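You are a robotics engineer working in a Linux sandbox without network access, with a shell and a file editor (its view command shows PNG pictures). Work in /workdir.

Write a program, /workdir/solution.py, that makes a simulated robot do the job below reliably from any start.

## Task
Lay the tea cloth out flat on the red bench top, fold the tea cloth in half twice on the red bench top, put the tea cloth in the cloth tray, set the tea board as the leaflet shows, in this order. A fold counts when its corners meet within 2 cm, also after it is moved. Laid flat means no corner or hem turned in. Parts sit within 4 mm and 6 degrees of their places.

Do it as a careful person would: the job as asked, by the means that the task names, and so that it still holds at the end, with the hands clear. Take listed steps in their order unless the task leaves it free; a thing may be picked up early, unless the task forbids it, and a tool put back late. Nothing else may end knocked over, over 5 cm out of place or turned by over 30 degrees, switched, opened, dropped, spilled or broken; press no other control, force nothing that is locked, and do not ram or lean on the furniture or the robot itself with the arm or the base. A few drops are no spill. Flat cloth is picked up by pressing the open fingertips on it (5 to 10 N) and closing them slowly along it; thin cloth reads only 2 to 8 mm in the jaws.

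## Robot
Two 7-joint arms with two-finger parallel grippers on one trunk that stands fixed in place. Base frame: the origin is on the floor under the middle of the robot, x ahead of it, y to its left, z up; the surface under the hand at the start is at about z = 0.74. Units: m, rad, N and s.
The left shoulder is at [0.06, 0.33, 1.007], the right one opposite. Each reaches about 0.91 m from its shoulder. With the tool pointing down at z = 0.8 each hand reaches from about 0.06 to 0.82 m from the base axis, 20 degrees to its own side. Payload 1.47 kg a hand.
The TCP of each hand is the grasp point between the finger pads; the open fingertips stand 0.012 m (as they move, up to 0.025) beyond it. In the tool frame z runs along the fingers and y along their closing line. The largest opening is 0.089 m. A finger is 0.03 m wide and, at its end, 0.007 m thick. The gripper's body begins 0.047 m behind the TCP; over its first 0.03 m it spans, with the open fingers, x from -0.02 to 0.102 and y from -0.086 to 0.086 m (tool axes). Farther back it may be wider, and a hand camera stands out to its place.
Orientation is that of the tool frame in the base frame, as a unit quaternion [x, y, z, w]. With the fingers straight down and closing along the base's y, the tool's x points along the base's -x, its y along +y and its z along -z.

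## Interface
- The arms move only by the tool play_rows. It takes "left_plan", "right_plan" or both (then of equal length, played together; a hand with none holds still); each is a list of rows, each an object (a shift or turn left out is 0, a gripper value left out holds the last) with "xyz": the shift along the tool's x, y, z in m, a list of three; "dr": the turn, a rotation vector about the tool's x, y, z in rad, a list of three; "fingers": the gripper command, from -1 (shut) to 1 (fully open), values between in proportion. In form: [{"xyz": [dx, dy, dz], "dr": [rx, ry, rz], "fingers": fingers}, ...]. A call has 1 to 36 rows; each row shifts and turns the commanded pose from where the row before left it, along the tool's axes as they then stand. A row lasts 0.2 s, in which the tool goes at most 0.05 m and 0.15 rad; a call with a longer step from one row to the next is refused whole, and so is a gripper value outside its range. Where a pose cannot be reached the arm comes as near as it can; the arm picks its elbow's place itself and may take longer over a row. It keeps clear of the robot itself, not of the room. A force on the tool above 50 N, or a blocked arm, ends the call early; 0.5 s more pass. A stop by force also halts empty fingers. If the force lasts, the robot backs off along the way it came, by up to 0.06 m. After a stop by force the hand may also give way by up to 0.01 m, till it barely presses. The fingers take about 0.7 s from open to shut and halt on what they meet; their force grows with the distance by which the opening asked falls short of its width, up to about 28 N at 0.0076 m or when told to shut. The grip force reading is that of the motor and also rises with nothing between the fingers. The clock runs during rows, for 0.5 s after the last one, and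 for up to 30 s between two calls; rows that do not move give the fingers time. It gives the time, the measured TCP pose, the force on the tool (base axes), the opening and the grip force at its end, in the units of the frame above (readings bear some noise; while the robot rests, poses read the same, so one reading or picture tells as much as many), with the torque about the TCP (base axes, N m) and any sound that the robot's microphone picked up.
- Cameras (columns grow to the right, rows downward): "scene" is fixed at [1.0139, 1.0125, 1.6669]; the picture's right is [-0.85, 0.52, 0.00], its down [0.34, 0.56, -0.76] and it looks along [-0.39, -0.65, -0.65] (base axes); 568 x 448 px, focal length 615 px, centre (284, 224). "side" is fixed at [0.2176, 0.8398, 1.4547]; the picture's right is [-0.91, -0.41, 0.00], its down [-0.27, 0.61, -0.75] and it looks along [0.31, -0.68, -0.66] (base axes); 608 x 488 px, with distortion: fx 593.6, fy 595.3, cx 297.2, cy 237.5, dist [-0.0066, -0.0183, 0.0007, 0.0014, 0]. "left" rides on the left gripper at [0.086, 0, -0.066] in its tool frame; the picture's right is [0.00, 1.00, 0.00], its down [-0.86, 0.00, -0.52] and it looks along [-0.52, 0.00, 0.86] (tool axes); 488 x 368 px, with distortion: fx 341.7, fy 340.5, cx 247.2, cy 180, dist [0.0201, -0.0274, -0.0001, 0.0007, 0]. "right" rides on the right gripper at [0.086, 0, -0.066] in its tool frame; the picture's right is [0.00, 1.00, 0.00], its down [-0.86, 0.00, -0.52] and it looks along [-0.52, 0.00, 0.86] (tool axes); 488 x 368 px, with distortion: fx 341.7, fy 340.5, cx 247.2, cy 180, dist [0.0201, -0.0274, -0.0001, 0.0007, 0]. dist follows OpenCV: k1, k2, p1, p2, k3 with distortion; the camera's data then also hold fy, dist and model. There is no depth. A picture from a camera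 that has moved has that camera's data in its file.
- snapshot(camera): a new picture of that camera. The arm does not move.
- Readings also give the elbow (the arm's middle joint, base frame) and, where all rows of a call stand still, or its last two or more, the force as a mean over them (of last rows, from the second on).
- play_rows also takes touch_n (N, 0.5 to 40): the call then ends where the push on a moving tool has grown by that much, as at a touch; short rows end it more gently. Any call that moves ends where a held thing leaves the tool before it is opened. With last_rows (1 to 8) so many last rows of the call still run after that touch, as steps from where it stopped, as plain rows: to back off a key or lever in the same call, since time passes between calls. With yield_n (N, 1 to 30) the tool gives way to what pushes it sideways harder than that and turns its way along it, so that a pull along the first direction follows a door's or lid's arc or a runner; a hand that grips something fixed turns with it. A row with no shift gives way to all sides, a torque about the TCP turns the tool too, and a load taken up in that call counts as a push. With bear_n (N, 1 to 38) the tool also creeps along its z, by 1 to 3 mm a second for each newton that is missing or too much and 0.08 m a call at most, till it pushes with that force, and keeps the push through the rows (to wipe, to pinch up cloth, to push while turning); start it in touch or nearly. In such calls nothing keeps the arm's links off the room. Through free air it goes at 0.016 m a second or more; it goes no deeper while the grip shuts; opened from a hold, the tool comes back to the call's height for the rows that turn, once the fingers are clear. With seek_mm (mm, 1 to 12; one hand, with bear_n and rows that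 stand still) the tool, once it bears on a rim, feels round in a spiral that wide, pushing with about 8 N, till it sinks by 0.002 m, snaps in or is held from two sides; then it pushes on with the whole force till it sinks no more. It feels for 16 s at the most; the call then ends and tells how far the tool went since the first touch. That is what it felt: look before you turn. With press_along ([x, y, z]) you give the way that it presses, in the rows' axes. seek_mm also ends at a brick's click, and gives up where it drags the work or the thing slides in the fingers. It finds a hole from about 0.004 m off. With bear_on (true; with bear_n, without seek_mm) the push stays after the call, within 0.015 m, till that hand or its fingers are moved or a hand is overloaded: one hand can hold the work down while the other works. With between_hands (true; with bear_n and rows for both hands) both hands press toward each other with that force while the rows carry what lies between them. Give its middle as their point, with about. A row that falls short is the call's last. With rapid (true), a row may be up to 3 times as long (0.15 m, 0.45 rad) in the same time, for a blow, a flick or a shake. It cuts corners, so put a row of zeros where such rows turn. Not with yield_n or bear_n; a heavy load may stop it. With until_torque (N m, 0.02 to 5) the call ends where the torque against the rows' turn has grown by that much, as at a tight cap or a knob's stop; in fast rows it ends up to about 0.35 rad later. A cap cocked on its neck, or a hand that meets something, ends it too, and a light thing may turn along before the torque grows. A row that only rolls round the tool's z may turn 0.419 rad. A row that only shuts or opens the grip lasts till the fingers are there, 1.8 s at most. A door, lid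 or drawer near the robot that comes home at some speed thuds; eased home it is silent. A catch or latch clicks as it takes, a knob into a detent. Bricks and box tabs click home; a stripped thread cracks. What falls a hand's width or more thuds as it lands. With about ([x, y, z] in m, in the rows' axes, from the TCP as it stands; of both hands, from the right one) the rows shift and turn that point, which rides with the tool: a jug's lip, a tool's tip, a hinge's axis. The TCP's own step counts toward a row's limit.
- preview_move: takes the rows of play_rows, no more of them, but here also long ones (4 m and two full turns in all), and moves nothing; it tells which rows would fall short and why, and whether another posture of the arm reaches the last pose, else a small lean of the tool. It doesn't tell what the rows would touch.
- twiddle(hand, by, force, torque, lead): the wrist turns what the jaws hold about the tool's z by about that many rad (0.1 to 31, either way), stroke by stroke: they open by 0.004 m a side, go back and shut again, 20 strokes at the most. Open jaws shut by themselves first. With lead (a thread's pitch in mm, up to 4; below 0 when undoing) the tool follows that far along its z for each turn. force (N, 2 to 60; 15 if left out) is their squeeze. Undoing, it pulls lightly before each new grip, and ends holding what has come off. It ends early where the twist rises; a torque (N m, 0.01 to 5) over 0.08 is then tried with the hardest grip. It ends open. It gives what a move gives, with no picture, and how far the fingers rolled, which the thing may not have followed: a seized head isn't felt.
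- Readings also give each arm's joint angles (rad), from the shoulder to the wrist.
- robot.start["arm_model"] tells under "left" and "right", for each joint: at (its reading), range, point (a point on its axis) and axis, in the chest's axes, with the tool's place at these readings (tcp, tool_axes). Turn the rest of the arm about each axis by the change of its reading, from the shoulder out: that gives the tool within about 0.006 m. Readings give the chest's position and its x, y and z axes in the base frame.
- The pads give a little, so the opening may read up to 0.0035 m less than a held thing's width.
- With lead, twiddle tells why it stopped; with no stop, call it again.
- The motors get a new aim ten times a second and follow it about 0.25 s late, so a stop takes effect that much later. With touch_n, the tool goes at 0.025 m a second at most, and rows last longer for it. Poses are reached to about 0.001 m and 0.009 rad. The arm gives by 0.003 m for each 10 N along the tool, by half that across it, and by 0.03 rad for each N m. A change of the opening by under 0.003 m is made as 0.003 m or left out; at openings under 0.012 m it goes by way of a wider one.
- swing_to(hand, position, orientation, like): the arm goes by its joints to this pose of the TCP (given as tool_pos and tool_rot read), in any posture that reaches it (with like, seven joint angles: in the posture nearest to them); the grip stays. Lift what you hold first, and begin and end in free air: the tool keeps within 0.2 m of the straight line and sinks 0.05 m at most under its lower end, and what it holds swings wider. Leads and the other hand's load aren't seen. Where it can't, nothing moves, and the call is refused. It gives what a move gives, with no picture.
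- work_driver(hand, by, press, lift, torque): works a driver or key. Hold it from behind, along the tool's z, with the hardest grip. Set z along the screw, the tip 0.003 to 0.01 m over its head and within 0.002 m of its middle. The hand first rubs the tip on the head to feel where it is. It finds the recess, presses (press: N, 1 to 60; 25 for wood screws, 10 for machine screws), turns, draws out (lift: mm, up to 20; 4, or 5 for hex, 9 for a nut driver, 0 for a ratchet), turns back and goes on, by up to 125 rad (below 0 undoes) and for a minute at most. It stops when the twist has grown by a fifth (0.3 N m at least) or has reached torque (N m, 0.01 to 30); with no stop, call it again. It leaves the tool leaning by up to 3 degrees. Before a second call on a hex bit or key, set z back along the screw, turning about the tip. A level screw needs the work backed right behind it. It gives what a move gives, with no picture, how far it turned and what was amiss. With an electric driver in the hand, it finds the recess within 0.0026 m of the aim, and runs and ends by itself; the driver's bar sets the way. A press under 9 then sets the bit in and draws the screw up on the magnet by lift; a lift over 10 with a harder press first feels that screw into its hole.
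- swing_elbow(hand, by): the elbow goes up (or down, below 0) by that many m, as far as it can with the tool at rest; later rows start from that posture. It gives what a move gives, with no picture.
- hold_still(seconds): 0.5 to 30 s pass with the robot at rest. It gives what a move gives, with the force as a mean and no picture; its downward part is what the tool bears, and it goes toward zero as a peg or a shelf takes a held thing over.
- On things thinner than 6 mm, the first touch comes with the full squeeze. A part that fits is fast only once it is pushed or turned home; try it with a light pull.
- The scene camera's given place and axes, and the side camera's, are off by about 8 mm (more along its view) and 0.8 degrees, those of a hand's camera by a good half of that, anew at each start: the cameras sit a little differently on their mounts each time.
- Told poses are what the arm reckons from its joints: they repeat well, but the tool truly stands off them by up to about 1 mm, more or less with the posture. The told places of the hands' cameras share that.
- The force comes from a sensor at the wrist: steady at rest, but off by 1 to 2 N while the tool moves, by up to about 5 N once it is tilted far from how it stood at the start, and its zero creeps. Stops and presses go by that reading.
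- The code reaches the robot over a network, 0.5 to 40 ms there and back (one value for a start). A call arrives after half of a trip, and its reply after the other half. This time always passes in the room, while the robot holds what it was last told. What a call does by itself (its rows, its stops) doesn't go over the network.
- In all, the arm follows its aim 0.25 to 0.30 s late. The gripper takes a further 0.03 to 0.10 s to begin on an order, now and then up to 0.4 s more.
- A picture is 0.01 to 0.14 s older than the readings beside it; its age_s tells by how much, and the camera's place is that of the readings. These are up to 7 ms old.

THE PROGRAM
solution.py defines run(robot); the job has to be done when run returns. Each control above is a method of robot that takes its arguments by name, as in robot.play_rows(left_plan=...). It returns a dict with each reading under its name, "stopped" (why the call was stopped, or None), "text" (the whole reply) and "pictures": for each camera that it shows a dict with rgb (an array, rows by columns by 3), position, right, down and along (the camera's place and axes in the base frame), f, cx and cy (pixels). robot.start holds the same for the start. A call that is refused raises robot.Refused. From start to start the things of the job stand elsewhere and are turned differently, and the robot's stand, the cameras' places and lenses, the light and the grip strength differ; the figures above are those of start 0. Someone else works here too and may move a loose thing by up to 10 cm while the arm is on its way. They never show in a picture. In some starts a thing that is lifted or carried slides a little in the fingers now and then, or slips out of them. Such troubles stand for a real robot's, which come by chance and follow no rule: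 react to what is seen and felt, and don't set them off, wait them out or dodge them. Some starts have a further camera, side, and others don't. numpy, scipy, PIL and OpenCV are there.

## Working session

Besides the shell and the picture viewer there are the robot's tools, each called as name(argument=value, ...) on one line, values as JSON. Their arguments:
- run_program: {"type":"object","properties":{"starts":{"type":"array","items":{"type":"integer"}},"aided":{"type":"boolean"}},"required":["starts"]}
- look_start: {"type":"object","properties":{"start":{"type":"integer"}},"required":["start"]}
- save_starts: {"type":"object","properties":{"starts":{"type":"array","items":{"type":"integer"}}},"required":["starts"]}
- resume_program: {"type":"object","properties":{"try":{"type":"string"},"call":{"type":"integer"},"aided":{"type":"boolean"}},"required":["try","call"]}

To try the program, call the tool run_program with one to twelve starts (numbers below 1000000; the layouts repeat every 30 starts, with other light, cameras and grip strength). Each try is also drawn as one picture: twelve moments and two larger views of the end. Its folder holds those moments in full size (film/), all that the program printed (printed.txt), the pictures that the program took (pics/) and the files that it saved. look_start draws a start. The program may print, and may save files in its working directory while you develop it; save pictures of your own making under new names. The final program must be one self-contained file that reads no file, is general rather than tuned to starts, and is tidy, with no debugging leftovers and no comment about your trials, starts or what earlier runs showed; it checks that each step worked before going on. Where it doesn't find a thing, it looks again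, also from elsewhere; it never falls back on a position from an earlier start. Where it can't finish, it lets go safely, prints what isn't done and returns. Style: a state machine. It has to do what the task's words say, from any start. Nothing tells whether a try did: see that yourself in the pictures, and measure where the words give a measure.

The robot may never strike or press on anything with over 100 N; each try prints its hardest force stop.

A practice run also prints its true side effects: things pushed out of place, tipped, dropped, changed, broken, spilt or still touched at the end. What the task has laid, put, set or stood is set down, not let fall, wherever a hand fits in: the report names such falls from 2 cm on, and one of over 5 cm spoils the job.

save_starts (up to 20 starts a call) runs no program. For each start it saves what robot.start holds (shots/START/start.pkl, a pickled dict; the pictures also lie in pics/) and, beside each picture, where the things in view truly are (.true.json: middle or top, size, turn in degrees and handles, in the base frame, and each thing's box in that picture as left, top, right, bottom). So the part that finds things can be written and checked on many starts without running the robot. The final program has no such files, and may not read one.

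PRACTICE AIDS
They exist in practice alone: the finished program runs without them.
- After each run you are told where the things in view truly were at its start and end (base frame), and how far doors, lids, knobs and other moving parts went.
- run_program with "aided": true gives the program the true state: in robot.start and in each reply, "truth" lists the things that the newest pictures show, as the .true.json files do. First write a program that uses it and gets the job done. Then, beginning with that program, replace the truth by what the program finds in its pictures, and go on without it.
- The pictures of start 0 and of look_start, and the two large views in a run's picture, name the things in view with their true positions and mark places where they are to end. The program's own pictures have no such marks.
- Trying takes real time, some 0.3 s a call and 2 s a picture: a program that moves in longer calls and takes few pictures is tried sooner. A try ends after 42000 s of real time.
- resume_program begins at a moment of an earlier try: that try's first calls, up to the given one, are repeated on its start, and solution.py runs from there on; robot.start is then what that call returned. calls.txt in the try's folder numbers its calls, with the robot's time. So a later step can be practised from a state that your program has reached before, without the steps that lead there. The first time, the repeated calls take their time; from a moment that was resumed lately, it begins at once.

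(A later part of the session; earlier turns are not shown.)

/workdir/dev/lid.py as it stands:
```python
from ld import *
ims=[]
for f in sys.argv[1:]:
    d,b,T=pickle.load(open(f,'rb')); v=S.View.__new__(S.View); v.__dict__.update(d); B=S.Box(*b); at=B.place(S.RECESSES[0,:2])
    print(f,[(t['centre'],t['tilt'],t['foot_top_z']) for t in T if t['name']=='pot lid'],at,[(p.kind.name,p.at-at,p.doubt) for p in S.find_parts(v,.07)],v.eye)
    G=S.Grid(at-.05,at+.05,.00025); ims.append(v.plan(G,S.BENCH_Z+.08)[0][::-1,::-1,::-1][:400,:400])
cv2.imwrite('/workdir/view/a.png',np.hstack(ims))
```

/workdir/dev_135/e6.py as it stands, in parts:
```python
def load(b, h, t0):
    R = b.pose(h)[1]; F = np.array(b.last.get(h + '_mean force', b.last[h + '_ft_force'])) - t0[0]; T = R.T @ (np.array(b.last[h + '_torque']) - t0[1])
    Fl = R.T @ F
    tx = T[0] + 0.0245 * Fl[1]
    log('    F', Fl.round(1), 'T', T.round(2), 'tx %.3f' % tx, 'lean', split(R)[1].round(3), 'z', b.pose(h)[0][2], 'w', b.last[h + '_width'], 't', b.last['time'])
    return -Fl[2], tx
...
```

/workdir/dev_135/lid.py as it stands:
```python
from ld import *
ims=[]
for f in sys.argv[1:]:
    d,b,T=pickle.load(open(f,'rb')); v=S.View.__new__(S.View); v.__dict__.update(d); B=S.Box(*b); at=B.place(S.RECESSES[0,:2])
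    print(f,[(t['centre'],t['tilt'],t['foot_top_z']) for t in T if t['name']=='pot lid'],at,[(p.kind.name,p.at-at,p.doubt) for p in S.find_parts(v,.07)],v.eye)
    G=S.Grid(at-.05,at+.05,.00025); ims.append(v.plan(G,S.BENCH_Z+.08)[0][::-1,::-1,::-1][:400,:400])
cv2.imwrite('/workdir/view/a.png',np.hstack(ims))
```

```bash
cd /workdir && cat dev/m_arm.py dev/m_geo.py dev/m_view.py
```

```text
HOME = {"left": np.array([0.44, 0.45, 1.1, PI, 0, 0]), "right": np.array([0.5, -0.27, 1.1, PI, 0, 0])}


def row_between(start, end):
    back = rotation(start).T
    return {"xyz": (back @ (end - start)[:3]).tolist(), "dr": Rot.from_matrix(back @ rotation(end)).as_rotvec().tolist()}


class Arms:
    """Moves both arms through lists of poses and keeps the last readings."""

    def __init__(self, robot):
        self.robot = robot
        self.last = robot.start
        self.mounts = {hand: np.zeros(6) for hand in HANDS}
        self.rest = {"left": pose_at("left", [0.42, 0.58, 1.08], PI), "right": pose_at("right", [0.5, -0.35, 1.08], PI)}

    def pose(self, hand):
        yaw, lean = attitude(Rot.from_quat(self.last[hand + "_tool_rot"]).as_matrix())
        return np.r_[self.last[hand + "_tool_pos"], yaw, lean]

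    def width(self, hand):
        return self.last[hand + "_width"]

    def tip(self, hand):
        pose = self.pose(hand)
        return pose[:3] + tip_length(self.width(hand)) * rotation(pose)[:, 2]

    def call(self, control, **arguments):
        try:
            self.last = control(**arguments)
        except self.robot.Refused as refusal:
            raise Trouble("a call was refused: %s" % refusal) from None
        return self.last["stopped"]

    def play(self, plans, **options):
        return self.call(self.robot.play_rows, **{hand + "_plan": rows for hand, rows in plans.items()}, **options)

    def tracks(self, ways, step=0.045, turn=0.13):
        """Cuts ways into steps. Close to the bench, a hand sinks slowly, so that it meets nothing hard at speed."""
        stages = np.array([np.vstack([self.pose(hand), way]) for hand, way in ways.items()])
        stages[..., 3] = [[easy_yaw(hand, p) + twist(hand, p, p[3]) for p in own] for hand, own in zip(ways, stages)]
        legs = np.diff(stages, axis=1)
        sinks = -legs[..., 2] * (stages[:, 1:, 2] < BENCH_Z + 0.07)
        counts = np.ceil(np.max([norm(legs[..., :3]) / step, norm(legs[..., 3:]) / turn, sinks / 0.01], axis=(0, 1)) + 1e-6).astype(int)
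        return {hand: np.vstack([own[:1]] + [np.linspace(own[i], own[i + 1], n + 1)[1:] for i, n in enumerate(counts)])
                for hand, own in zip(ways, stages)}

    def move(self, ways, step=0.045, turn=0.13, width=None, **options):
        """Takes each hand through its poses. Returns why it stopped if options allow a stop."""
        ways = {hand: np.array([pose_at(hand, p[:3], p[3], p[4:]) for p in np.atleast_2d(way)]) for hand, way in ways.items()}
        if step <= 0.005:
            self.wait(0.5)
        plans = {hand: [row_between(*pair) for pair in zip(poses, poses[1:])] for hand, poses in self.tracks(ways, step, turn).items()}
        if width is not None:
            for rows in plans.values():
                rows[0]["fingers"] = finger_command(width)
        for first in range(0, len(next(iter(plans.values()))), 36):
            stopped = self.play({hand: rows[first:first + 36] for hand, rows in plans.items()}, **options)
            if stopped and options:
                return stopped
            if stopped:
                raise Trouble("a move was stopped: " + str(stopped))
        for hand, way in ways.items():
            if norm(self.pose(hand)[:3] - way[-1, :3]) > (0.04 if "bear_n" in options else 0.015):
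                dbg(log, "SHORT", hand, way[-1], self.pose(hand), self.last[hand + "_joint angles"])
                raise Trouble("the %s hand fell short" % hand)
        return None

    def cross(self, ways, **options):
        """Takes hands through free air. They turn only while they are well apart, and go one after the other if that leaves more room."""
        def apart(poses, hand):
            return poses[hand] + [0, SIDE[hand] * np.clip((0.34 - poses["left"][1] + poses["right"][1]) / len(ways), 0, 0.12), 0, 0, 0, 0]

        def room(order):
            return round(min(0.01, *(arm_gap(dict(zip(order, poses))) for poses in zip(*self.tracks(order).values()))), 2)

        here = {hand: self.pose(hand) for hand in HANDS}
        there = {**here, **{hand: way[0] for hand, way in ways.items()}}
        wide = {hand: [apart(here, hand), apart(there, hand)] for hand in ways}
        orders = [wide] + [{first: wide[first] + wide[first][1:], second: wide[second][:1] + wide[second]} for first, second in permutations(ways, 2)]
        orders = [{hand: [*order[hand], *way] for hand, way in ways.items()} for order in orders]
        self.move(max(orders, key=room) if len(ways) > 1 else orders[0], **options)

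    def shift(self, hands, by, **options):
        return self.move({hand: self.pose(hand) + np.r_[by, 0, 0, 0] for hand in hands}, **options)

    def nudge(self, steps, **options):
        """Shifts each hand by its steps from where it was last told to be, as while it presses on something."""
        return self.play({hand: [{"xyz": (rotation(self.pose(hand)).T @ step).tolist()} for step in own]
                          for hand, own in steps.items()}, **options)

    def grip(self, hands, width):
        self.play({hand: [{"fingers": finger_command(width)}] for hand in hands})

    def wait(self, seconds):
        self.call(self.robot.hold_still, seconds=seconds)

    def swing(self, hand, pose):
        """Goes to a pose by the joints, into the posture with the elbow up and the wrist untwisted."""
        bearing = easy_yaw(hand, pose) - PI
        like = [-SIDE[hand] * bearing, -0.3, 0, 2.0, 0, 1.4, 0]
        self.call(self.robot.swing_to, hand=hand, position=pose[:3].tolist(), like=like,
                  orientation=Rot.from_matrix(rotation(pose)).as_quat().tolist())

    def askew(self, hand):
        """Whether an elbow has wandered aside, or the upper arm has wound up against the first joint."""
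        pan, _, roll = self.last[hand + "_joint angles"][:3]
        return abs(roll) > 0.5 or abs(pan - roll) > 1.0 or self.last[hand + "_elbow"][2] < SHOULDER[hand][2] + 0.2

    def halfway(self, hand):
        """A pose on the way to the place of rest that keeps the wrist away from the shoulder."""
        pose = self.pose(hand)
        middle = (pose + self.rest[hand]) / 2
        middle[:2] += unit(middle[:2] - SHOULDER[hand][:2]) * max(0.44 - reach(hand, middle), 0)
        middle[3] = easy_yaw(hand, middle) + (twist(hand, pose, pose[3]) + twist(hand, self.rest[hand], PI)) / 2
        return middle

    def park(self, hands):
        """Takes hands that are in free air to their places of rest, and brings back their elbows.
        The right elbow comes back first, as a wall may stand on its side."""
        ways = {hand: [self.halfway(hand), self.rest[hand]] for hand in hands
                if norm(self.pose(hand)[:3] - self.rest[hand][:3]) > 0.01 and not (hand == "right" and self.askew(hand))}
        if ways:
            self.cross(ways)
        for hand in filter(self.askew, hands):
            dbg(log, "straighten", hand, np.array(self.last[hand + "_joint angles"][:3]), self.pose(hand)[:3])
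            if hand == "right" and arm_gap({hand: HOME[hand], "left": self.pose("left")}) > 0.1:
                self.swing(hand, HOME[hand])
                self.move({hand: self.rest[hand]})
            else:
                self.swing(hand, self.rest[hand])

    def untangle(self):
        """Frees arms that have run into each other or to the end of a joint."""
        for hand in 2 * HANDS:
            with suppress(Trouble):
                self.shift([hand], [0, 0, 0.05], step=0.02, rapid=False)
            with suppress(Trouble):
                self.shift([hand], 0.1 * unit(HOME[hand][:3] - self.pose(hand)[:3]), step=0.02, rapid=False)
        for hand in 2 * HANDS:
            with suppress(Trouble):
                self.swing(hand, HOME[hand])

    def view(self, hand, settle=0.5):
        self.wait(settle)
        self.shot = self.robot.snapshot(camera=hand)
        view = View(self.shot["pictures"][hand], self.width(hand), self.mounts[hand])
        view.hide(*arm_balls(OTHER[hand], self.pose(OTHER[hand]), np.array(self.last[OTHER[hand] + "_elbow"])))
        return view
PI = np.pi
HANDS = ("left", "right")
OTHER = {"left": "right", "right": "left"}
SIDE = {"left": 1.0, "right": -1.0}
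SHOULDER = {"left": np.array([0.06, 0.33, 1.007]), "right": np.array([0.06, -0.33, 1.007])}
BENCH_Z = 0.74
OPEN = 0.089
UPPER_ARM, FOREARM = 0.298, 0.351
CAMERA_AT = np.array([0.086, 0.0, -0.066])
CAMERA_AXES = np.array([[0, 1, 0], [-0.855, 0, -0.518], [-0.518, 0, 0.855]]).T
CAMERA_TILT = 0.545
HAND_BALLS = np.array([  # x, y, z in the tool frame and radius
    [0, 0, 0.005, 0.022], [0, 0.03, -0.055, 0.04], [0, -0.03, -0.055, 0.04], [0, 0, -0.11, 0.058],
    [-0.03, 0, -0.11, 0.035], [0.088, 0, -0.072, 0.03], [0, 0, -0.18, 0.05], [0, 0, -0.25, 0.06]])


class Trouble(Exception):
    """A step did not come out as it should."""


def wrap(angle):
    return (angle + PI) % (2 * PI) - PI


def norm(v):
    return np.linalg.norm(v, axis=-1)


def unit(v):
    return np.asarray(v, float) / max(norm(v), 1e-12)


def heading(angle):
    return np.array([np.cos(angle), np.sin(angle)])


def angle_of(v):
    return float(np.arctan2(v[1], v[0]))


def across(v):
    return np.array([-v[1], v[0]])


def turned(v, angle):
    return np.asarray(v, float) @ np.array([heading(angle), across(heading(angle))])


def above(xy, height):
    return np.array([xy[0], xy[1], BENCH_Z + height])


def tip_length(width):
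    """How far the fingertips stand beyond the TCP at an opening."""
    return np.sqrt(0.055 ** 2 - (width / 2 - 0.009) ** 2) - 0.030


def finger_command(width):
    return float(np.clip(2 * width / OPEN - 1, -1, 1))


# A pose is [x, y, z, yaw, lean x, lean y]. The hand's camera looks along the yaw, the
# jaws close across it, and the lean is the way in which the fingers tip from straight down.

def rotation(pose):
    lean = Rot.from_rotvec([pose[5], -pose[4], 0]).as_matrix()
    return lean @ Rot.from_euler("z", pose[3]).as_matrix() @ np.diag([-1.0, 1.0, -1.0])


def attitude(R):
    """The yaw and the lean of a tool that is turned so."""
    lean = unit(R[:2, 2]) * np.arctan2(norm(R[:2, 2]), -R[2, 2])
    return angle_of(-(Rot.from_rotvec([lean[1], -lean[0], 0]).as_matrix().T @ R)[:, 0]), lean


def easy_yaw(hand, point):
    """The yaw at which the last joint stands in the middle of its range."""
    return angle_of(point[:2] - SHOULDER[hand][:2]) + PI


def twist(hand, point, yaw):
    return wrap(yaw - easy_yaw(hand, point))


def flange_of(hand, pose):
    """Where the last joint is, seen from the shoulder."""
    return pose[:3] - 0.2467 * rotation(pose)[:, 2] - SHOULDER[hand]


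def wrist_distance(hand, pose):
    z, flange = rotation(pose)[:, 2], flange_of(hand, pose)
    return norm(flange - 0.076 * unit(flange - z * (flange @ z)))


def reach(hand, xy):
    return norm(np.asarray(xy)[..., :2] - SHOULDER[hand][:2])


def pose_at(hand, point, yaw, lean=(0, 0), beyond=0.0):
    """The pose with the spot `beyond` the TCP at a point, leaning outward if the reach needs it."""
    point = np.asarray(point, float)
    outward = unit(point[:2] - SHOULDER[hand][:2])
    for extra in np.arange(0, 0.9, 0.01):
        pose = np.r_[point, yaw, np.add(lean, extra * outward)]
        pose[:3] -= beyond * rotation(pose)[:, 2]
        if wrist_distance(hand, pose) < 0.636:
            break
    return pose


def view_pose(target, distance, yaw, tilt=CAMERA_TILT, hand=None):
    """The pose that aims a hand's camera at a target. The full tilt looks straight down; with
    the hand named, it looks as much aslant as keeps the wrist in reach and away from the shoulder."""
    outward = unit(target[:2] - SHOULDER[hand][:2]) if hand else 0
    for extra in sorted(np.arange(-0.6, 0.9, 0.02), key=abs):
        pose = np.r_[0, 0, 0, yaw, extra * outward - tilt * heading(yaw)]
        pose[:3] = target - rotation(pose) @ (CAMERA_AT + distance * CAMERA_AXES[:, 2])
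        if not hand or wrist_distance(hand, pose) < 0.63 and norm(flange_of(hand, pose)[:2]) > 0.28:
            break
    return pose


def hand_shape(width):
    """Balls that cover the hand at an opening: x, y, z in the tool frame and radius."""
    finger = [(x, y, z, radius) for x in (-0.01, 0, 0.01)
              for y, z, radius in ((0.0035, tip_length(width) - 0.004, 0.005), (0.005, 0.003, 0.006), (0.009, -0.018, 0.009))]
    finger += [(0, 0.018, -0.042, 0.017), (0, 0.02, -0.065, 0.022)]
    return np.array([(x, side * (width / 2 + y), z, radius) for x, y, z, radius in finger for side in (-1, 1)]
                    + [(0, 0, -0.085, 0.038), (0.05, 0, -0.073, 0.025), (0.085, 0, -0.073, 0.026), (0, 0, -0.13, 0.06), (0, 0, -0.2, 0.06)])


def placed(poses, shape):
    return np.array([pose[:3] + shape[:, :3] @ rotation(pose).T for pose in poses])


def arm_balls(hand, pose, elbow=None):
    """The centres and radii of balls that cover an arm. An elbow that isn't given points upward."""
    R, shoulder = rotation(pose), SHOULDER[hand]
    centres = pose[:3] + HAND_BALLS[:, :3] @ R.T
    inward = unit(shoulder - centres[-1])
    wrist = centres[-1] + 0.076 * unit(inward - R[:, 2] * (inward @ R[:, 2]))
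    if elbow is None:
        way, length = unit(wrist - shoulder), norm(wrist - shoulder)
        along = np.clip((UPPER_ARM ** 2 - FOREARM ** 2 + length ** 2) / (2 * length), -UPPER_ARM, UPPER_ARM)
        elbow = shoulder + along * way + np.sqrt(UPPER_ARM ** 2 - along ** 2) * unit([0, 0, 1] - way * way[2])
    links = np.vstack([np.linspace(wrist, elbow, 7), np.linspace(elbow, shoulder, 5)[1:]])
    return np.vstack([centres, links]), np.r_[HAND_BALLS[:, 3], np.full(len(links), 0.062)]


def arm_gap(poses):
    """The room between the two arms."""
    (a, ra), (b, rb) = (arm_balls(hand, poses[hand]) for hand in HANDS)
    return (norm(a[:, None] - b[None]) - ra[:, None] - rb[None]).min()
class View:
    """One picture of a hand's camera, with its geometry."""

    def __init__(self, picture, width, mount=np.zeros(6)):
        self.rgb = picture["rgb"]
        self.told = np.array(picture["position"], float), np.array([picture["right"], picture["down"], picture["along"]], float).T
        self.seat(mount)
        self.K = np.array([[picture["f"], 0, picture["cx"]], [0, picture.get("fy", picture["f"]), picture["cy"]], [0, 0, 1.0]])
        self.dist = np.array(picture.get("dist", np.zeros(5)), float)
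        self.clear = np.full(self.rgb.shape[:2], 255, np.uint8)
        end = tip_length(width) + 0.003
        for side in (-1, 1):
            box = [[x, side * (width / 2 + y), z] for x in (-0.018, 0.018)
                   for y, z in ((-0.003, end), (0.011, end), (-0.003, -0.05), (0.034, -0.05))]
            outline = self.pixels((np.array(box) - CAMERA_AT) @ CAMERA_AXES)
            cv2.fillConvexPoly(self.clear, cv2.convexHull(outline.astype(np.int32)), 0)

    def tints(self):
        """Green over red, blue over green, and brightness, as logarithms less those of the bench."""
        level = np.log(cv2.GaussianBlur(self.rgb.astype(np.float32), (0, 0), 0.8) + 6)
        layers = level[..., 1] - level[..., 0], level[..., 2] - level[..., 1], level.mean(-1)
        seen = self.clear > 0
        bench = seen & (layers[0] < np.percentile(layers[0][seen], 10) + 0.15)
        return np.dstack([layer - np.median(layer[bench]) for layer in layers])

    def seat(self, mount):
        """Corrects the told place of the camera by a shift and a turn in its own axes."""
        eye, axes = self.told
        self.eye, self.axes = eye + axes @ mount[:3], axes @ Rot.from_rotvec(mount[3:]).as_matrix()
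        return self

    def hide(self, centres, radii):
        """Marks what lies behind these balls as not shown."""
        seen = (centres - self.eye) @ self.axes
        for spot, pixel, radius in zip(seen, self.pixels(seen), radii):
            if spot[2] > 0.03 and norm(spot[:2]) < 1.1 * spot[2] + radius:
                size = self.K[0, 0] * radius * norm(spot) / spot[2] ** 2
                cv2.circle(self.clear, tuple(int(v) for v in pixel), int(size), 0, -1)

    def pixels(self, seen):
        depth = np.maximum(seen[..., 2], 1e-3)
        x, y = seen[..., 0] / depth, seen[..., 1] / depth
        r = np.minimum(x * x + y * y, 1.2)
        k1, k2, p1, p2, k3 = self.dist
        gain = 1 + r * (k1 + r * (k2 + r * k3))
        u = x * gain + 2 * p1 * x * y + p2 * (r + 2 * x * x)
        v = y * gain + p1 * (r + 2 * y * y) + 2 * p2 * x * y
        return np.stack([self.K[0, 0] * u + self.K[0, 2], self.K[1, 1] * v + self.K[1, 2]], -1)

    def project(self, points):
        return self.pixels((np.asarray(points, float) - self.eye) @ self.axes)

    def ground(self, pixels, z):
        """Where the rays through the pixels meet the level z."""
        pixels = np.asarray(pixels, float)
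        flat = cv2.undistortPoints(pixels.reshape(-1, 1, 2), self.K, self.dist).reshape(-1, 2)
        rays = np.c_[flat, np.ones(len(flat))] @ self.axes.T
        return (self.eye + rays * ((z - self.eye[2]) / rays[:, 2])[:, None]).reshape(pixels.shape[:-1] + (3,))

    def plan(self, grid, z, image=None):
        """The picture drawn onto a level grid, and which cells it shows."""
        pixels = self.project(np.dstack([grid.points(), np.full(grid.shape, z)])).astype(np.float32)
        return (cv2.remap(self.rgb if image is None else image, pixels, None, cv2.INTER_LINEAR),
                cv2.remap(self.clear, pixels, None, cv2.INTER_NEAREST) > 0)


class Grid:
    """Square cells over a part of the bench; rows run along x and columns along y."""

    def __init__(self, low, high, cell):
        self.low, self.cell = np.asarray(low, float), cell
        self.shape = tuple(np.ceil((np.asarray(high) - self.low) / cell).astype(int))

    def points(self):
        return self.low + self.cell * np.moveaxis(np.indices(self.shape), 0, -1)

    def polygon(self, corners):
        index = np.rint(16 * (np.asarray(corners)[:, ::-1] - self.low[::-1]) / self.cell).astype(np.int32)
        return cv2.fillPoly(np.zeros(self.shape, np.uint8), [index], 1, shift=4) > 0

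    def sample(self, image, points, outside=0.0):
        index = (np.asarray(points, float)[..., :2] - self.low) / self.cell
        values = ndimage.map_coordinates(image, index.reshape(-1, 2).T, output=np.float32, order=1, cval=outside)
        return values.reshape(index.shape[:-1])


def largest(mask):
    labels, count = ndimage.label(mask)
    return labels == 1 + np.argmax(np.bincount(labels.ravel())[1:]) if count else mask


def falls(profiles, offsets):
    """The offset at which each profile falls most steeply."""
    slope = -np.gradient(profiles, axis=1)
    weights = np.maximum(slope - 0.6 * slope.max(1, keepdims=True), 0) + 1e-9
    return (weights * offsets).sum(1) / weights.sum(1)


def lookup(image, pixels):
    index = np.moveaxis(np.rint(pixels).astype(int), -1, 0)
    return image[index[1].clip(0, image.shape[0] - 1), index[0].clip(0, image.shape[1] - 1)]
```

```bash
cd /workdir && cat dev/x_dbg.py; cat dev/top.py
```

```text
NAME = {'tasting cup': 'cup', 'brewing pot': 'pot', 'tea strainer': 'strainer', 'pot lid': 'lid', 'leaf caddy': 'caddy'}
def dbg(f, *args): return f(*args)
def save_o(im):
    save_o.n += 1; cv2.imwrite('o%02d.png' % save_o.n, im)
save_o.n = 0
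def cl(a):
    t = truth(a.shot, 'tea cloth')
    if t: log('   cloth', np.array(t[0]['own_corners']).tolist(), 'open', t[0]['lies_open'], 'top', t[0]['top_z'])
    return np.array(t[0]['own_corners']) if t else None
def st(a, tag, hs=HANDS):
    l = a.last
    log('  ', tag, *[f"| {h[0]} {a.tip(h)} w{l[h+'_width']}" for h in hs], (l['stopped'] or '')[:20])
def scene(a):
    a.shot = a.robot.snapshot(camera='scene'); return cl(a)
def true_part(a, kind, at):
    T = [t for t in a.shot.get('truth', []) if NAME.get(t['name']) == kind.name]
    return min(T, key=lambda t: norm(np.array(t['centre'][:2]) - at)) if T else None
def part_error(a, part, tag, fresh=False):
    if fresh: save_o(a.view('left' if a.pose('left')[2] < 1 else 'right').rgb[..., ::-1])
    t = true_part(a, part.kind, part.at)
    if not fresh and (not t or norm(part.at - t['centre'][:2]) < 0.002): return
    log(' ', part.kind.name, part.at, tag, t and (np.round(1000 * (part.at - t['centre'][:2]), 1), t['tilt'], t['foot_top_z']), 't', a.last['time'])
def held_error(a, part, at):
    v = a.view('left'); t = true_part(a, part.kind, at); save_o(v.rgb[..., ::-1])
    pickle.dump((v.__dict__, part.kind.name, at, a.pose('left'), a.shot.get('truth')), open('held%02d.pkl' % save_o.n, 'wb'))
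    log('   held', t and (np.round(1000 * (t['centre'][:2] - at), 1), t['tilt'], t['foot_top_z']), 'q', np.round(a.last['left_joint angles'], 1))
def show_sight(self, v, s, G):
    a = self.arms; t = truth(a.shot, 'tea cloth'); C = np.array(t[0]['own_corners']) if t else None
    pickle.dump((v.__dict__, G.low, t), open('sight%02d.pkl' % (save_o.n + 1), 'wb'))
    im = v.plan(G, BENCH_Z + 0.002)[0][::-1, ::-1, ::-1].copy()
    def px(p): return tuple(np.round(np.array(G.shape) - 1 - (p[:2] - G.low) / G.cell).astype(int)[::-1].tolist())
    for k in s.corners:
        for e, l in k.hems: cv2.line(im, px(k.at), px(k.at + e * l), (0, 255, 0) if k.skew < 0.22 else (255, 128, 0), 1)
    if C is not None:
        for k, q in enumerate(C): cv2.circle(im, px(q), 4, (0, 255, 255), 1); cv2.putText(im, str(k), px(q + 0.005), 0, 0.5, (0, 255, 255), 1)
        t = truth(a.shot, 'tea cloth')[0]
        cv2.putText(im, 'open %.2f top %.3f A %.2f' % (t['lies_open'], t['top_z'], s.area / .295 ** 2), (5, 390), 0, 0.6, (0, 255, 255), 1)
    mm = lambda x: np.round(1000 * np.asarray(x)).astype(int)
    save_o(im); log('  o%d' % save_o.n, 'sides', mm(s.sides), 'area %.3f' % (s.area / .295 ** 2), 'cuts', mm(s.cuts), 'dent', mm(s.dent()), 'true', C is not None and (t['lies_open'], mm(norm(C - np.roll(C, 1, 0))), mm(norm(C[:2] - C[2:]))))
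    if C is not None and norm(C - C[0]).max() < 0.08: spread(a, '     ')
def pick_pairs(self, sight, pairs, skip):
    t = truth(self.arms.shot, 'tea cloth') if hasattr(self.arms, 'shot') else None
    if not t: return pairs
    C = np.array(t[0]['own_corners'])[:, :2]
    log('pairs', skip, [['%d/%d' % (np.argmin(norm(C - c)), 1000 * norm(C - c).min()) for c in p] for p in pairs])
    return pairs
def stow_depth(d): return d
def fold_path(path, length): return path
def variant():
    f = '/workdir/dev/variant.txt'; n = int(open(f).read())
    if 'runs' in os.getcwd(): open(f, 'w').write(str(n + 1))
    log('variant', n); return n
def spread(a, tag=''):
    t = truth(a.shot, 'tea cloth')
    if not t: return log(tag, 'not seen')
    C = np.array(t[0]['own_corners']); D = C[:, None] - C[None]
    log(tag, 'max2d %.0f max3d %.0f' % (1000 * norm(D[..., :2]).max(), 1000 * norm(D).max()), np.round(1000 * (C - [*C.mean(0)[:2], .74])).astype(int).tolist(), 'top', t[0]['top_z'])
def side_shot(a, h, tag=''):
    v = a.view(h); spread(a, tag); save_o(cv2.resize(v.rgb[:300, 60:428, ::-1], (400, 326)))
def top_shot(a, h, p, tag='', d=0.3):
    a.move({h: view_pose(above(p, 0), d, PI, hand=h)}, width=OPEN); v = a.view(h); spread(a, tag)
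    G = Grid(np.asarray(p) - 0.13, np.asarray(p) + 0.13, 0.0008); im = v.plan(G, BENCH_Z + 0.005)[0][::-1, ::-1, ::-1].copy()
    for t in truth(a.shot, 'tea cloth'):
        for k, q in enumerate(np.array(t['own_corners'])):
            q = v.ground(v.project(q), BENCH_Z + 0.005); px = tuple(np.round(np.array(G.shape) - 1 - (q[:2] - G.low) / G.cell).astype(int)[::-1].tolist())
            cv2.circle(im, px, 2, (0, 255, 255), -1); cv2.putText(im, str(k), (px[0] + 3, px[1] - 3), 0, 0.4, (0, 255, 255), 1)
    save_o(im); return v
def scene_spread(a, tag):
    a.shot = a.robot.snapshot(camera='scene'); spread(a, tag)
def trouble_log(job, e):
    a = job.arms; log('TROUBLE', e, a.pose('left')[:3], a.pose('right')[:3], 'call', a.robot.n)
    if not isinstance(e, Trouble):
        import traceback; log(traceback.format_exc()[-700:])
def save_board(P, v):
    pickle.dump((v.__dict__, tuple(P.bench.board), P.arms.shot.get('truth')), open('board%02d.pkl' % len(P.bench.seated), 'wb'))
class Counted:
    """Counts the calls, so that the log names resume points."""
    def __init__(self, robot): self.robot, self.start, self.Refused, self.n = robot, robot.start, robot.Refused, 0
    def __getattr__(self, name):
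        def call(**k):
            self.n += 1
            r = getattr(self.robot, name)(**k)
            if 'right_elbow' in r and r['right_elbow'][1] < -0.47: log('ELBOW', self.n, np.array(r['right_elbow']), np.array(r['right_joint angles'][:3]), np.array(r['right_tool_pos']))
            return r
        return call
def flat_state(x):
    if isinstance(x, Part): return ('Part', x.kind.name, x.at, x.base)
    if isinstance(x, Box): return ('Box',) + tuple(x)
    if isinstance(x, list): return [flat_state(y) for y in x]
    if isinstance(x, dict): return {SEATS.index(k): flat_state(y) for k, y in x.items()}
    return x
def full_state(x):
    if isinstance(x, list): return [full_state(y) for y in x]
    if isinstance(x, dict): return {SEATS[k]: full_state(y) for k, y in x.items()}
    if isinstance(x, tuple) and not isinstance(x[0], str): return x
    if isinstance(x, tuple) and x[0] == 'Part': return Part([k for k in KINDS if k.name == x[1]][0], *x[2:])
    if isinstance(x, tuple) and x[0] == 'Box': return Box(*x[1:])
    return x
def enter(job, state):
    import time
    a = job.arms; log('>', state, 'call', a.robot.n, 't', a.last['time'], 'wall', int(time.time() - enter.t0))
    keep = {k: v for k, v in job.__dict__.items() if isinstance(v, (str, int, float, np.ndarray, dict))}
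    pickle.dump((state, a.robot.n, a.mounts, a.rest, {k: flat_state(v) for k, v in job.bench.__dict__.items() if k != 'arms'}, keep), open('state%.1f.pkl' % a.last['time'], 'wb'))
    if job.done >= globals().get('STOP_DONE', 9) or state in STOP_AT or a.last['time'] - enter.__dict__.setdefault('s0', a.last['time']) > CAP: raise SystemExit
import time, glob
enter.t0 = time.time(); log('clock', time.strftime('%H:%M:%S'))
def restore(job, state):
    t = job.arms.last['time']
    if t < 1: return state
    F = sorted(glob.glob('/workdir/runs/*_start%d/state*.pkl' % START), key=lambda f: (round(abs(float(f.split('state')[-1][:-4]) - t), 1), f))
    state, job.arms.robot.n, job.arms.mounts, job.arms.rest, B, keep = pickle.load(open(F[0], 'rb')); log('restored', F[0], t)
    job.bench.__dict__.update({k: full_state(v) for k, v in B.items()}); job.__dict__.update(keep); job.tries = Counter(take_up=1); job.lately = Counter(); job.bench.seated = job.bench.seated or {}; job.bench.__dict__.setdefault('track', job.bench.tow_track(job.bench.fold + [-0.129, 0.074], 0, 1))
    global STOP_AT; STOP_AT = RESUMED_STOP; globals().get('on_resume', id)(job)
    return RESUME.get(state, state)
def run(robot):
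    try: Job(Counted(robot)).work()
    except SystemExit: pass
    except Exception:
        import traceback; log(traceback.format_exc()[-900:])
def stow_profile(to_go, h, l): return h, l
def stow_moves(self, poses, to_go): self.arms.move({'left': poses[1:]}, step=0.02)
def right_shot(a, p, tag, yaw=1.0, d=0.3):
    a.move({'right': view_pose(above(p, 0.01), d, yaw, -0.45, 'right')}, width=OPEN); v = a.view('right'); spread(a, tag)
    c = v.project(above(p, 0.01)).astype(int).clip([130, 100], [358, 268]); save_o(cv2.resize(v.rgb[c[1] - 100:c[1] + 100, c[0] - 130:c[0] + 130, ::-1], (520, 400), interpolation=cv2.INTER_CUBIC))
def tow_sides(b): return range(4)

def stroke_force(f): return f
"""Lays the tea cloth flat, folds it twice, puts it in the tray and sets the tea board.

The program is a state machine (Job). It sees with the two hands' cameras alone; Bench keeps
what they have shown, Parts moves the tea set, and Spreader and Folder handle the cloth.
"""
from collections import Counter, namedtuple
from contextlib import contextmanager, suppress
from itertools import chain, permutations, product

import cv2
import numpy as np
from scipy import ndimage, optimize, spatial
from scipy.spatial.transform import Rotation as Rot
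```

```bash
cd /workdir && sed -n '/call 4[3-9][0-9]/,$p' runs/132_start411/log.txt | cut -c1-200 | head -40; cd dev && python3 lid.py ../runs/132_start411/board02.pkl; python3 - <<'E'
import pickle
d,b,T=pickle.load(open('/workdir/runs/132_start411/board02.pkl','rb'))
for t in T:
    if t['name'] in('pot lid','tea strainer','brewing pot'): print(t)
E
```

```text
TROUBLE a move was stopped: stopped in row 9 (left hand): the held thing left the tool; the commanded pose is now the measured one [.397 .51  .923] [ .489 -.51   1.079] call 442
> survey call 445 t 833.7 wall 1063
straighten right [.761 .028 .569] [.301 .14  1.139]
survey 5 2
straighten left [-1.592 -.234  .869] [.419 .58  1.081]
straighten right [ .255 -.044 -.632] [ .493 -.509  1.078]
survey 5 2
> set_board call 512 t 919.1 wall 1134
TROUBLE the lid is not in view [.347 .455 1.034] [ .49  -.509  1.081] call 515
> survey call 518 t 927.3 wall 1140
straighten right [ .257 -.061 -.634] [ .488 -.511  1.081]
survey 5 2
straighten right [.737 .03  .593] [.302 .14  1.138]
survey 5 2
> set_board call 584 t 1011.8 wall 1219
TROUBLE the lid is not in view [.348 .453 1.035] [ .49  -.509  1.08 ] call 587
> survey call 590 t 1020.9 wall 1230
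straighten left [-1.674 -.244  .937] [.42 .58 1.08]
straighten right [ .284 -.058 -.658] [ .489 -.509  1.081]
survey 5 2
straighten right [ .26  -.056 -.634] [ .49  -.508  1.079]
survey 5 2
> set_board call 657 t 1114.0 wall 1337
TROUBLE the lid is not in view [.347 .455 1.036] [ .49  -.508  1.08 ] call 660
> survey call 663 t 1122.3 wall 1345
straighten right [.698 .035 .637] [.3   .141 1.139]
survey 5 2
straighten left [-1.63  -.241  .901] [.419 .58  1.081]
straighten right [ .298 -.059 -.672] [ .489 -.51   1.08 ]
survey 5 2
> set_board call 730 t 1208.9 wall 1438
TROUBLE the lid is not in view [.346 .454 1.034] [ .49  -.509  1.081] call 733
> survey call 736 t 1217.5 wall 1446
straighten right [ .267 -.052 -.639] [ .49  -.509  1.081]
survey 5 2
straighten right [.738 .033 .599] [.3   .14  1.138]
survey 5 2
> set_board call 802 t 1308.1 wall 1533
TROUBLE the lid is not in view [.347 .454 1.035] [ .49  -.509  1.08 ] call 805
> survey call 808 t 1317.8 wall 1542
clock 06:18:39
../runs/132_start411/board02.pkl [([0.4, 0.508, 0.83], 34, [0.799, 0.861])] [0.396 0.51 ] [] [0.401 0.484 1.131]
{'name': 'brewing pot', 'centre': [0.396, 0.51, 0.783], 'size': [0.058, 0.057, 0.062], 'yaw': 30.0, 'tilt': 0, 'foot_top_z': [0.752, 0.814]}
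{'name': 'tea strainer', 'centre': [0.397, 0.51, 0.8], 'size': [0.058, 0.057, 0.045], 'yaw': -42.0, 'tilt': 0, 'foot_top_z': [0.778, 0.823]}
{'name': 'pot lid', 'centre': [0.4, 0.508, 0.83], 'size': [0.051, 0.051, 0.03], 'yaw': 44.0, 'tilt': 34, 'foot_top_z': [0.799, 0.861]}
```

```bash
cd /workdir && grep -l "CARRY FAILED" runs/*/log.txt | wc -l; for f in $(grep -l "CARRY FAILED" runs/1[0-3]*/log.txt); do echo "== $f"; grep -B2 -A3 "CARRY FAILED" $f | cut -c1-170 | head -14; done | head -150
```

```text
23
== runs/100_start323/log.txt
> set_board call 415 t 733.9 wall 1521
   carry 54 top .074 w .0568 lean 0 gap .002 [.426 .622 .883 3.816] [.389 .674 .836 3.949]
   CARRY FAILED .0015 [ .511  .04   .808  2.57  -.002 -.001] 760.3
TROUBLE a move was stopped: stopped in row 10 (left hand): the held thing left the tool; the commanded pose is now the measured one [.511 .039 .857] [ .49  -.409  1.08 ] 
> survey call 432 t 769.1 wall 1553
straighten right [ .565 -.187 -.661] [ .49  -.404  1.082]
== runs/100_start328/log.txt
  lid [ .397 -.196] seen lean .00 twists .0 .0 (array([3.4 7.4]) 0 [.74 .77]) t 127.3
   carry 20 top .038 w .0176 lean 0 gap .010 [ .409 -.324  .832  3.162] [ .42  -.44   .784  2.845]
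   CARRY FAILED .0 [ .402 -.252  .795 -2.917 -.004  .004] 136.3
TROUBLE a move was stopped: stopped in row 6 (right hand): the held thing left the tool; the commanded pose is now the measured one [.42  .58  1.081] [ .401 -.251  .844] 
> survey call 105 t 143.9 wall 156
ELBOW 136 [-.146 -.49   1.151] [ .525 -1.196 -.735] [ .346 -.563  1.139]
--
> set_board call 652 t 1170.3 wall 1959
   carry 21 top .022 w .0436 lean 0 gap .010 [.393 .518 .831 3.656] [.396 .319 .811 3.108]
   CARRY FAILED .0 [ .412  .499  .831 -2.69  -.001  .006] 1188.4
TROUBLE a move was stopped: stopped in row 9 (left hand): the held thing left the tool; the commanded pose is now the measured one [.411 .499 .882] [ .491 -.549  1.081] c
> survey call 668 t 1195.0 wall 1981
ELBOW 699 [-.145 -.489  1.152] [ .525 -1.19  -.733] [ .348 -.564  1.142]
== runs/107_start333/log.txt
   carry 60 top .022 w .0432 lean 0 gap .010 [.501 .682 .813 3.815] [.42  .8   .781 4.059]
SHORT left [.42  .8   .789 4.059 .    .   ] [ .441  .775  .803 -2.281 -.009  .   ] [-3.061 -1.457 1.564 1.623 1.449 1.573 -.682]
   CARRY FAILED .0432 [ .441  .775  .803 -2.281 -.009  .   ] 263.2
TROUBLE the left hand fell short [.443 .774 .832] [ .491 -.453  1.08 ] call 168
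SHORT left [ .443  .774  .9   -2.288 -.004  .   ] [ .443  .774  .832 -2.288 -.004  .   ] [-3.063 -1.316 1.618 1.611 1.312 1.515 -.667]
TROUBLE in let_go the left hand fell short
== runs/107_start334/log.txt
relay strainer left [ .345 -.276] [.48 .24]
   carry 39 top .022 w .0581 lean 0 gap .010 [.349 .089 .831 2.19 ] [.48  .24  .798 2.33 ]
   CARRY FAILED .0 [ .353 -.009  .809  2.206  .001 -.003] 209.1
TROUBLE a move was stopped: stopped in row 20 (left hand): the held thing left the tool; the commanded pose is now the measured one [ .353 -.009  .858] [ .49  -.549  1.08
straighten left [-2.129  .71   1.993] [.418 .579 1.082]
> survey call 141 t 221.2 wall 208
== runs/107_start339/log.txt
relay caddy left [ .588 -.138] [.68 .5 ]
   carry 47 top .055 w .044 lean 0 gap .010 [ .612 -.091  .864  2.494] [.68  .5   .799 3.409]
   CARRY FAILED .0 [ .606 -.105  .857  2.469  .001 -.003] 226.9
TROUBLE a move was stopped: stopped in row 6 (left hand): the held thing left the tool; the commanded pose is now the measured one [ .605 -.105  .907] [ .49 -.55  1.08] c
> survey call 155 t 235.1 wall 237
ELBOW 186 [-.145 -.488  1.154] [ .518 -1.183 -.737] [ .346 -.564  1.139]
== runs/123_start348/log.txt
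  lid [ .663 -.286] seen lean .00 twists .0 .0 (array([2.8 .9]) 0 [.74 .77]) t 111.8
   carry 19 top .000 w .0178 lean 0 gap .010 [ .663 -.286  .794  3.206] [ .52  -.46   .784  2.866]
   CARRY FAILED .0 [ .64  -.313  .794 -3.114  .006  .006] 120.8
TROUBLE a move was stopped: stopped in row 4 (right hand): the held thing left the tool; the commanded pose is now the measured one [.419 .58  1.08 ] [ .64  -.314  .844] 
> survey call 90 t 128.1 wall 108
ELBOW 121 [-.147 -.481  1.158] [ .49  -1.166 -.731] [ .345 -.564  1.141]
== runs/123_start351/log.txt
> set_board call 436 t 771.9 wall 1138
   carry 58 top .074 w .0573 lean 0 gap .002 [.406 .492 .883 3.58 ] [.395 .508 .836 3.63 ]
   CARRY FAILED .0 [ .481  .338  .81  -3.124  .004  .   ] 805.2
TROUBLE a move was stopped: stopped in row 11 (left hand): the held thing left the tool; the commanded pose is now the measured one [.481 .338 .86 ] [ .491 -.515  1.08 ] 
straighten left [-1.955 -.393  1.121] [.422 .579 1.079]
> survey call 454 t 816.4 wall 1175
--
> set_board call 526 t 928.0 wall 1275
   carry 40 top .083 w .0179 lean 0 gap .002 [.409 .498 .877 3.591] [.395 .508 .854 3.63 ]
   CARRY FAILED .0 [.565 .041 .793 2.624 .001 .004] 952.6
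TROUBLE a move was stopped: stopped in row 5 (left hand): the held thing left the tool; the commanded pose is now the measured one [.566 .041 .844] [ .489 -.515  1.081] c
> survey call 543 t 961.0 wall 1300
straighten right [ .267 -.056 -.648] [ .491 -.513  1.081]
== runs/123_start353/log.txt
  strainer [ .501 -.148] seen lean .00 twists .0 .6 (array([-.2  2.4]) 0 [.74 .785]) t 226.6
   carry 21 top .000 w .0576 lean 0 gap .010 [ .5   -.147  .808  3.534] [ .72  -.3    .798  3.787]
   CARRY FAILED .0024 [ .545 -.178  .808 -2.714 -.001  .004] 236.0
TROUBLE a move was stopped: stopped in row 6 (right hand): the held thing left the tool; the commanded pose is now the measured one [.421 .581 1.079] [ .545 -.177  .859] 
> survey call 152 t 243.6 wall 220
straighten left [-1.185 -.173  .52 ] [.418 .581 1.081]
--
> set_board call 500 t 909.2 wall 1278
   carry 53 top .074 w .0581 lean 0 gap .002 [.399 .66  .882 3.913] [.389 .672 .836 3.947]
   CARRY FAILED .0 [ .525  .022  .809  2.555  .004 -.001] 937.2
TROUBLE a move was stopped: stopped in row 7 (left hand): the held thing left the tool; the commanded pose is now the measured one [.524 .023 .859] [ .49  -.404  1.081] c
> survey call 517 t 945.8 wall 1306
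straighten right [ .677 -.209 -.764] [ .488 -.405  1.079]
--
== runs/124_start385/log.txt
  strainer [ .47  -.378] seen lean .00 twists .0 .0 (array([-.5 -4.7]) 0 [.74 .785]) t 742.4
   carry 17 top .000 w .0581 lean 0 gap .010 [ .472 -.378  .808  3.027] [ .38  -.2    .798  3.527]
   CARRY FAILED .0135 [ .38  -.2    .806 -2.753  .002  .   ] 754.3
TROUBLE a move was stopped: stopped in row 18 (right hand): the held thing left the tool; the commanded pose is now the measured one [.421 .58  1.081] [ .379 -.2    .856]
> survey call 414 t 762.6 wall 1063
straighten right [.714 .028 .616] [.301 .139 1.139]
== runs/124_start388/log.txt
> set_board call 505 t 906.8 wall 1210
   carry 45 top .074 w .0571 lean 0 gap .002 [.435 .389 .882 3.297] [.403 .418 .836 3.392]
   CARRY FAILED .0 [ .405 -.07   .809  2.281  .004 -.002] 932.8
TROUBLE a move was stopped: stopped in row 11 (left hand): the held thing left the tool; the commanded pose is now the measured one [ .405 -.069  .859] [ .492 -.551  1.07
> survey call 522 t 941.8 wall 1235
ELBOW 553 [-.143 -.5    1.143] [ .564 -1.225 -.735] [ .348 -.564  1.142]
== runs/128_start397/log.txt
relay cup left [ .625 -.006] [.42 .5 ]
   carry 39 top .061 w .0428 lean 0 gap .010 [.437 .384 .852 3.127] [.42  .5   .781 3.383]
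   CARRY FAILED .0416 [ .436  .476  .82  -2.953  .027 -.036] 186.7
TROUBLE a move was stopped: stopped in row 8 (left hand): the force on the tool passed its limit at 56 N (the readings are from after the stop); the commanded pose is now
> survey call 120 t 194.6 wall 151
straighten right [ .99  -.311 -.925] [ .488 -.37   1.078]
== runs/132_start407/log.txt
> set_board call 408 t 770.3 wall 1066
   carry 47 top .074 w .0567 lean 0 gap .002 [.491 .424 .882 3.356] [.473 .441 .836 3.403]
   CARRY FAILED .0 [ .386 -.163  .809  2.152  .003  .005] 793.9
TROUBLE a move was stopped: stopped in row 4 (left hand): the held thing left the tool; the commanded pose is now the measured one [ .386 -.163  .859] [ .49 -.55  1.08] c
> survey call 425 t 803.7 wall 1088
straighten right [.724 .031 .606] [.301 .14  1.138]
== runs/132_start408/log.txt
  lid [ .5   -.457] seen lean .00 twists .0 .0 (array([2.1 1.8]) 0 [.74 .77]) t 989.1
   carry 24 top .000 w .0177 lean 0 gap .010 [ .499 -.457  .794  2.859] [ .44  -.16   .784  3.562]
   CARRY FAILED .0 [ .492 -.421  .794  2.935  .002 -.   ] 997.4
TROUBLE a move was stopped: stopped in row 4 (right hand): the held thing left the tool; the commanded pose is now the measured one [.419 .58  1.08 ] [ .492 -.421  .844] 
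> survey call 534 t 1003.7 wall 1274
straighten right [.742 .037 .593] [.3   .141 1.139]
== runs/132_start409/log.txt
   carry 74 top .060 w .058 lean 0 gap .010 [.501 .731 .867 3.879] [.38  .88  .798 4.185]
SHORT left [.38  .88  .806 4.185 .    .   ] [ .475  .763  .863 -2.336 -.003 -.003] [-3.061 -1.3 1.574 1.515 1.297 1.587 -.63]
   CARRY FAILED .058 [ .475  .763  .863 -2.336 -.003 -.003] 262.5
TROUBLE the left hand fell short [.475 .763 .848] [ .49  -.409  1.08 ] call 140
SHORT left [ .475  .763  .9   -2.336  .001 -.008] [ .477  .761  .883 -2.344  .003 -.007] [-3.063 -1.279 1.546 1.496 1.285 1.621 -.63]
TROUBLE in let_go the left hand fell short
== runs/132_start411/log.txt
> set_board call 427 t 794.6 wall 1035
   carry 40 top .083 w .0175 lean 0 gap .002 [.436 .48  .876 3.522] [.396 .51  .854 3.633]
   CARRY FAILED .0 [ .397  .51   .873 -2.649 -.005 -.005] 828.0
TROUBLE a move was stopped: stopped in row 9 (left hand): the held thing left the tool; the commanded pose is now the measured one [.397 .51  .923] [ .489 -.51   1.079] c
> survey call 445 t 833.7 wall 1063
straighten right [.761 .028 .569] [.301 .14  1.139]
== runs/132_start412/log.txt
straighten left [-1.199 -.161  .539] [.421 .58  1.081]
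   carry 27 top .022 w .0435 lean 0 gap .010 [.477 .406 .831 3.322] [.432 .374 .811 3.258]
   CARRY FAILED .0 [ .516  .499  .839 -2.792  .011  .006] 902.5
TROUBLE a move was stopped: stopped in row 19 (left hand): the held thing left the tool; the commanded pose is now the measured one [.515 .498 .883] [ .492 -.548  1.081] 
straighten left [-.052 -.164 -.504] [.42  .579 1.079]
straighten left [-.052 -.161 -.504] [.42  .58  1.079]
== runs/132_start413/log.txt
  strainer [ .501 -.156] seen lean .00 twists .0 .0 (array([-.1 -6.1]) 0 [.74 .785]) t 193.1
   carry 19 top .000 w .058 lean 0 gap .010 [ .501 -.156  .809  3.518] [ .72  -.1    .798  3.477]
   CARRY FAILED .0 [ .591 -.134  .809 -2.792 -.006 -.001] 203.1
TROUBLE a move was stopped: stopped in row 9 (right hand): the held thing left the tool; the commanded pose is now the measured one [.421 .579 1.08 ] [ .591 -.134  .86 ] 
> survey call 135 t 209.7 wall 189
straighten left [-1.466 -.197  .768] [.42  .581 1.08 ]
--
> set_board call 443 t 770.7 wall 1050
   carry 51 top .074 w .058 lean 0 gap .002 [.399 .662 .882 3.915] [.389 .674 .836 3.949]
   CARRY FAILED .0 [ .512  .408  .808 -2.973  .004 -.004] 801.0
TROUBLE a move was stopped: stopped in row 31 (left hand): the held thing left the tool; the commanded pose is now the measured one [.512 .407 .858] [ .489 -.414  1.081] 
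> survey call 460 t 807.2 wall 1077
straighten right [ .408 -.159 -.545] [ .491 -.414  1.082]
--
== runs/133_start417/log.txt
```

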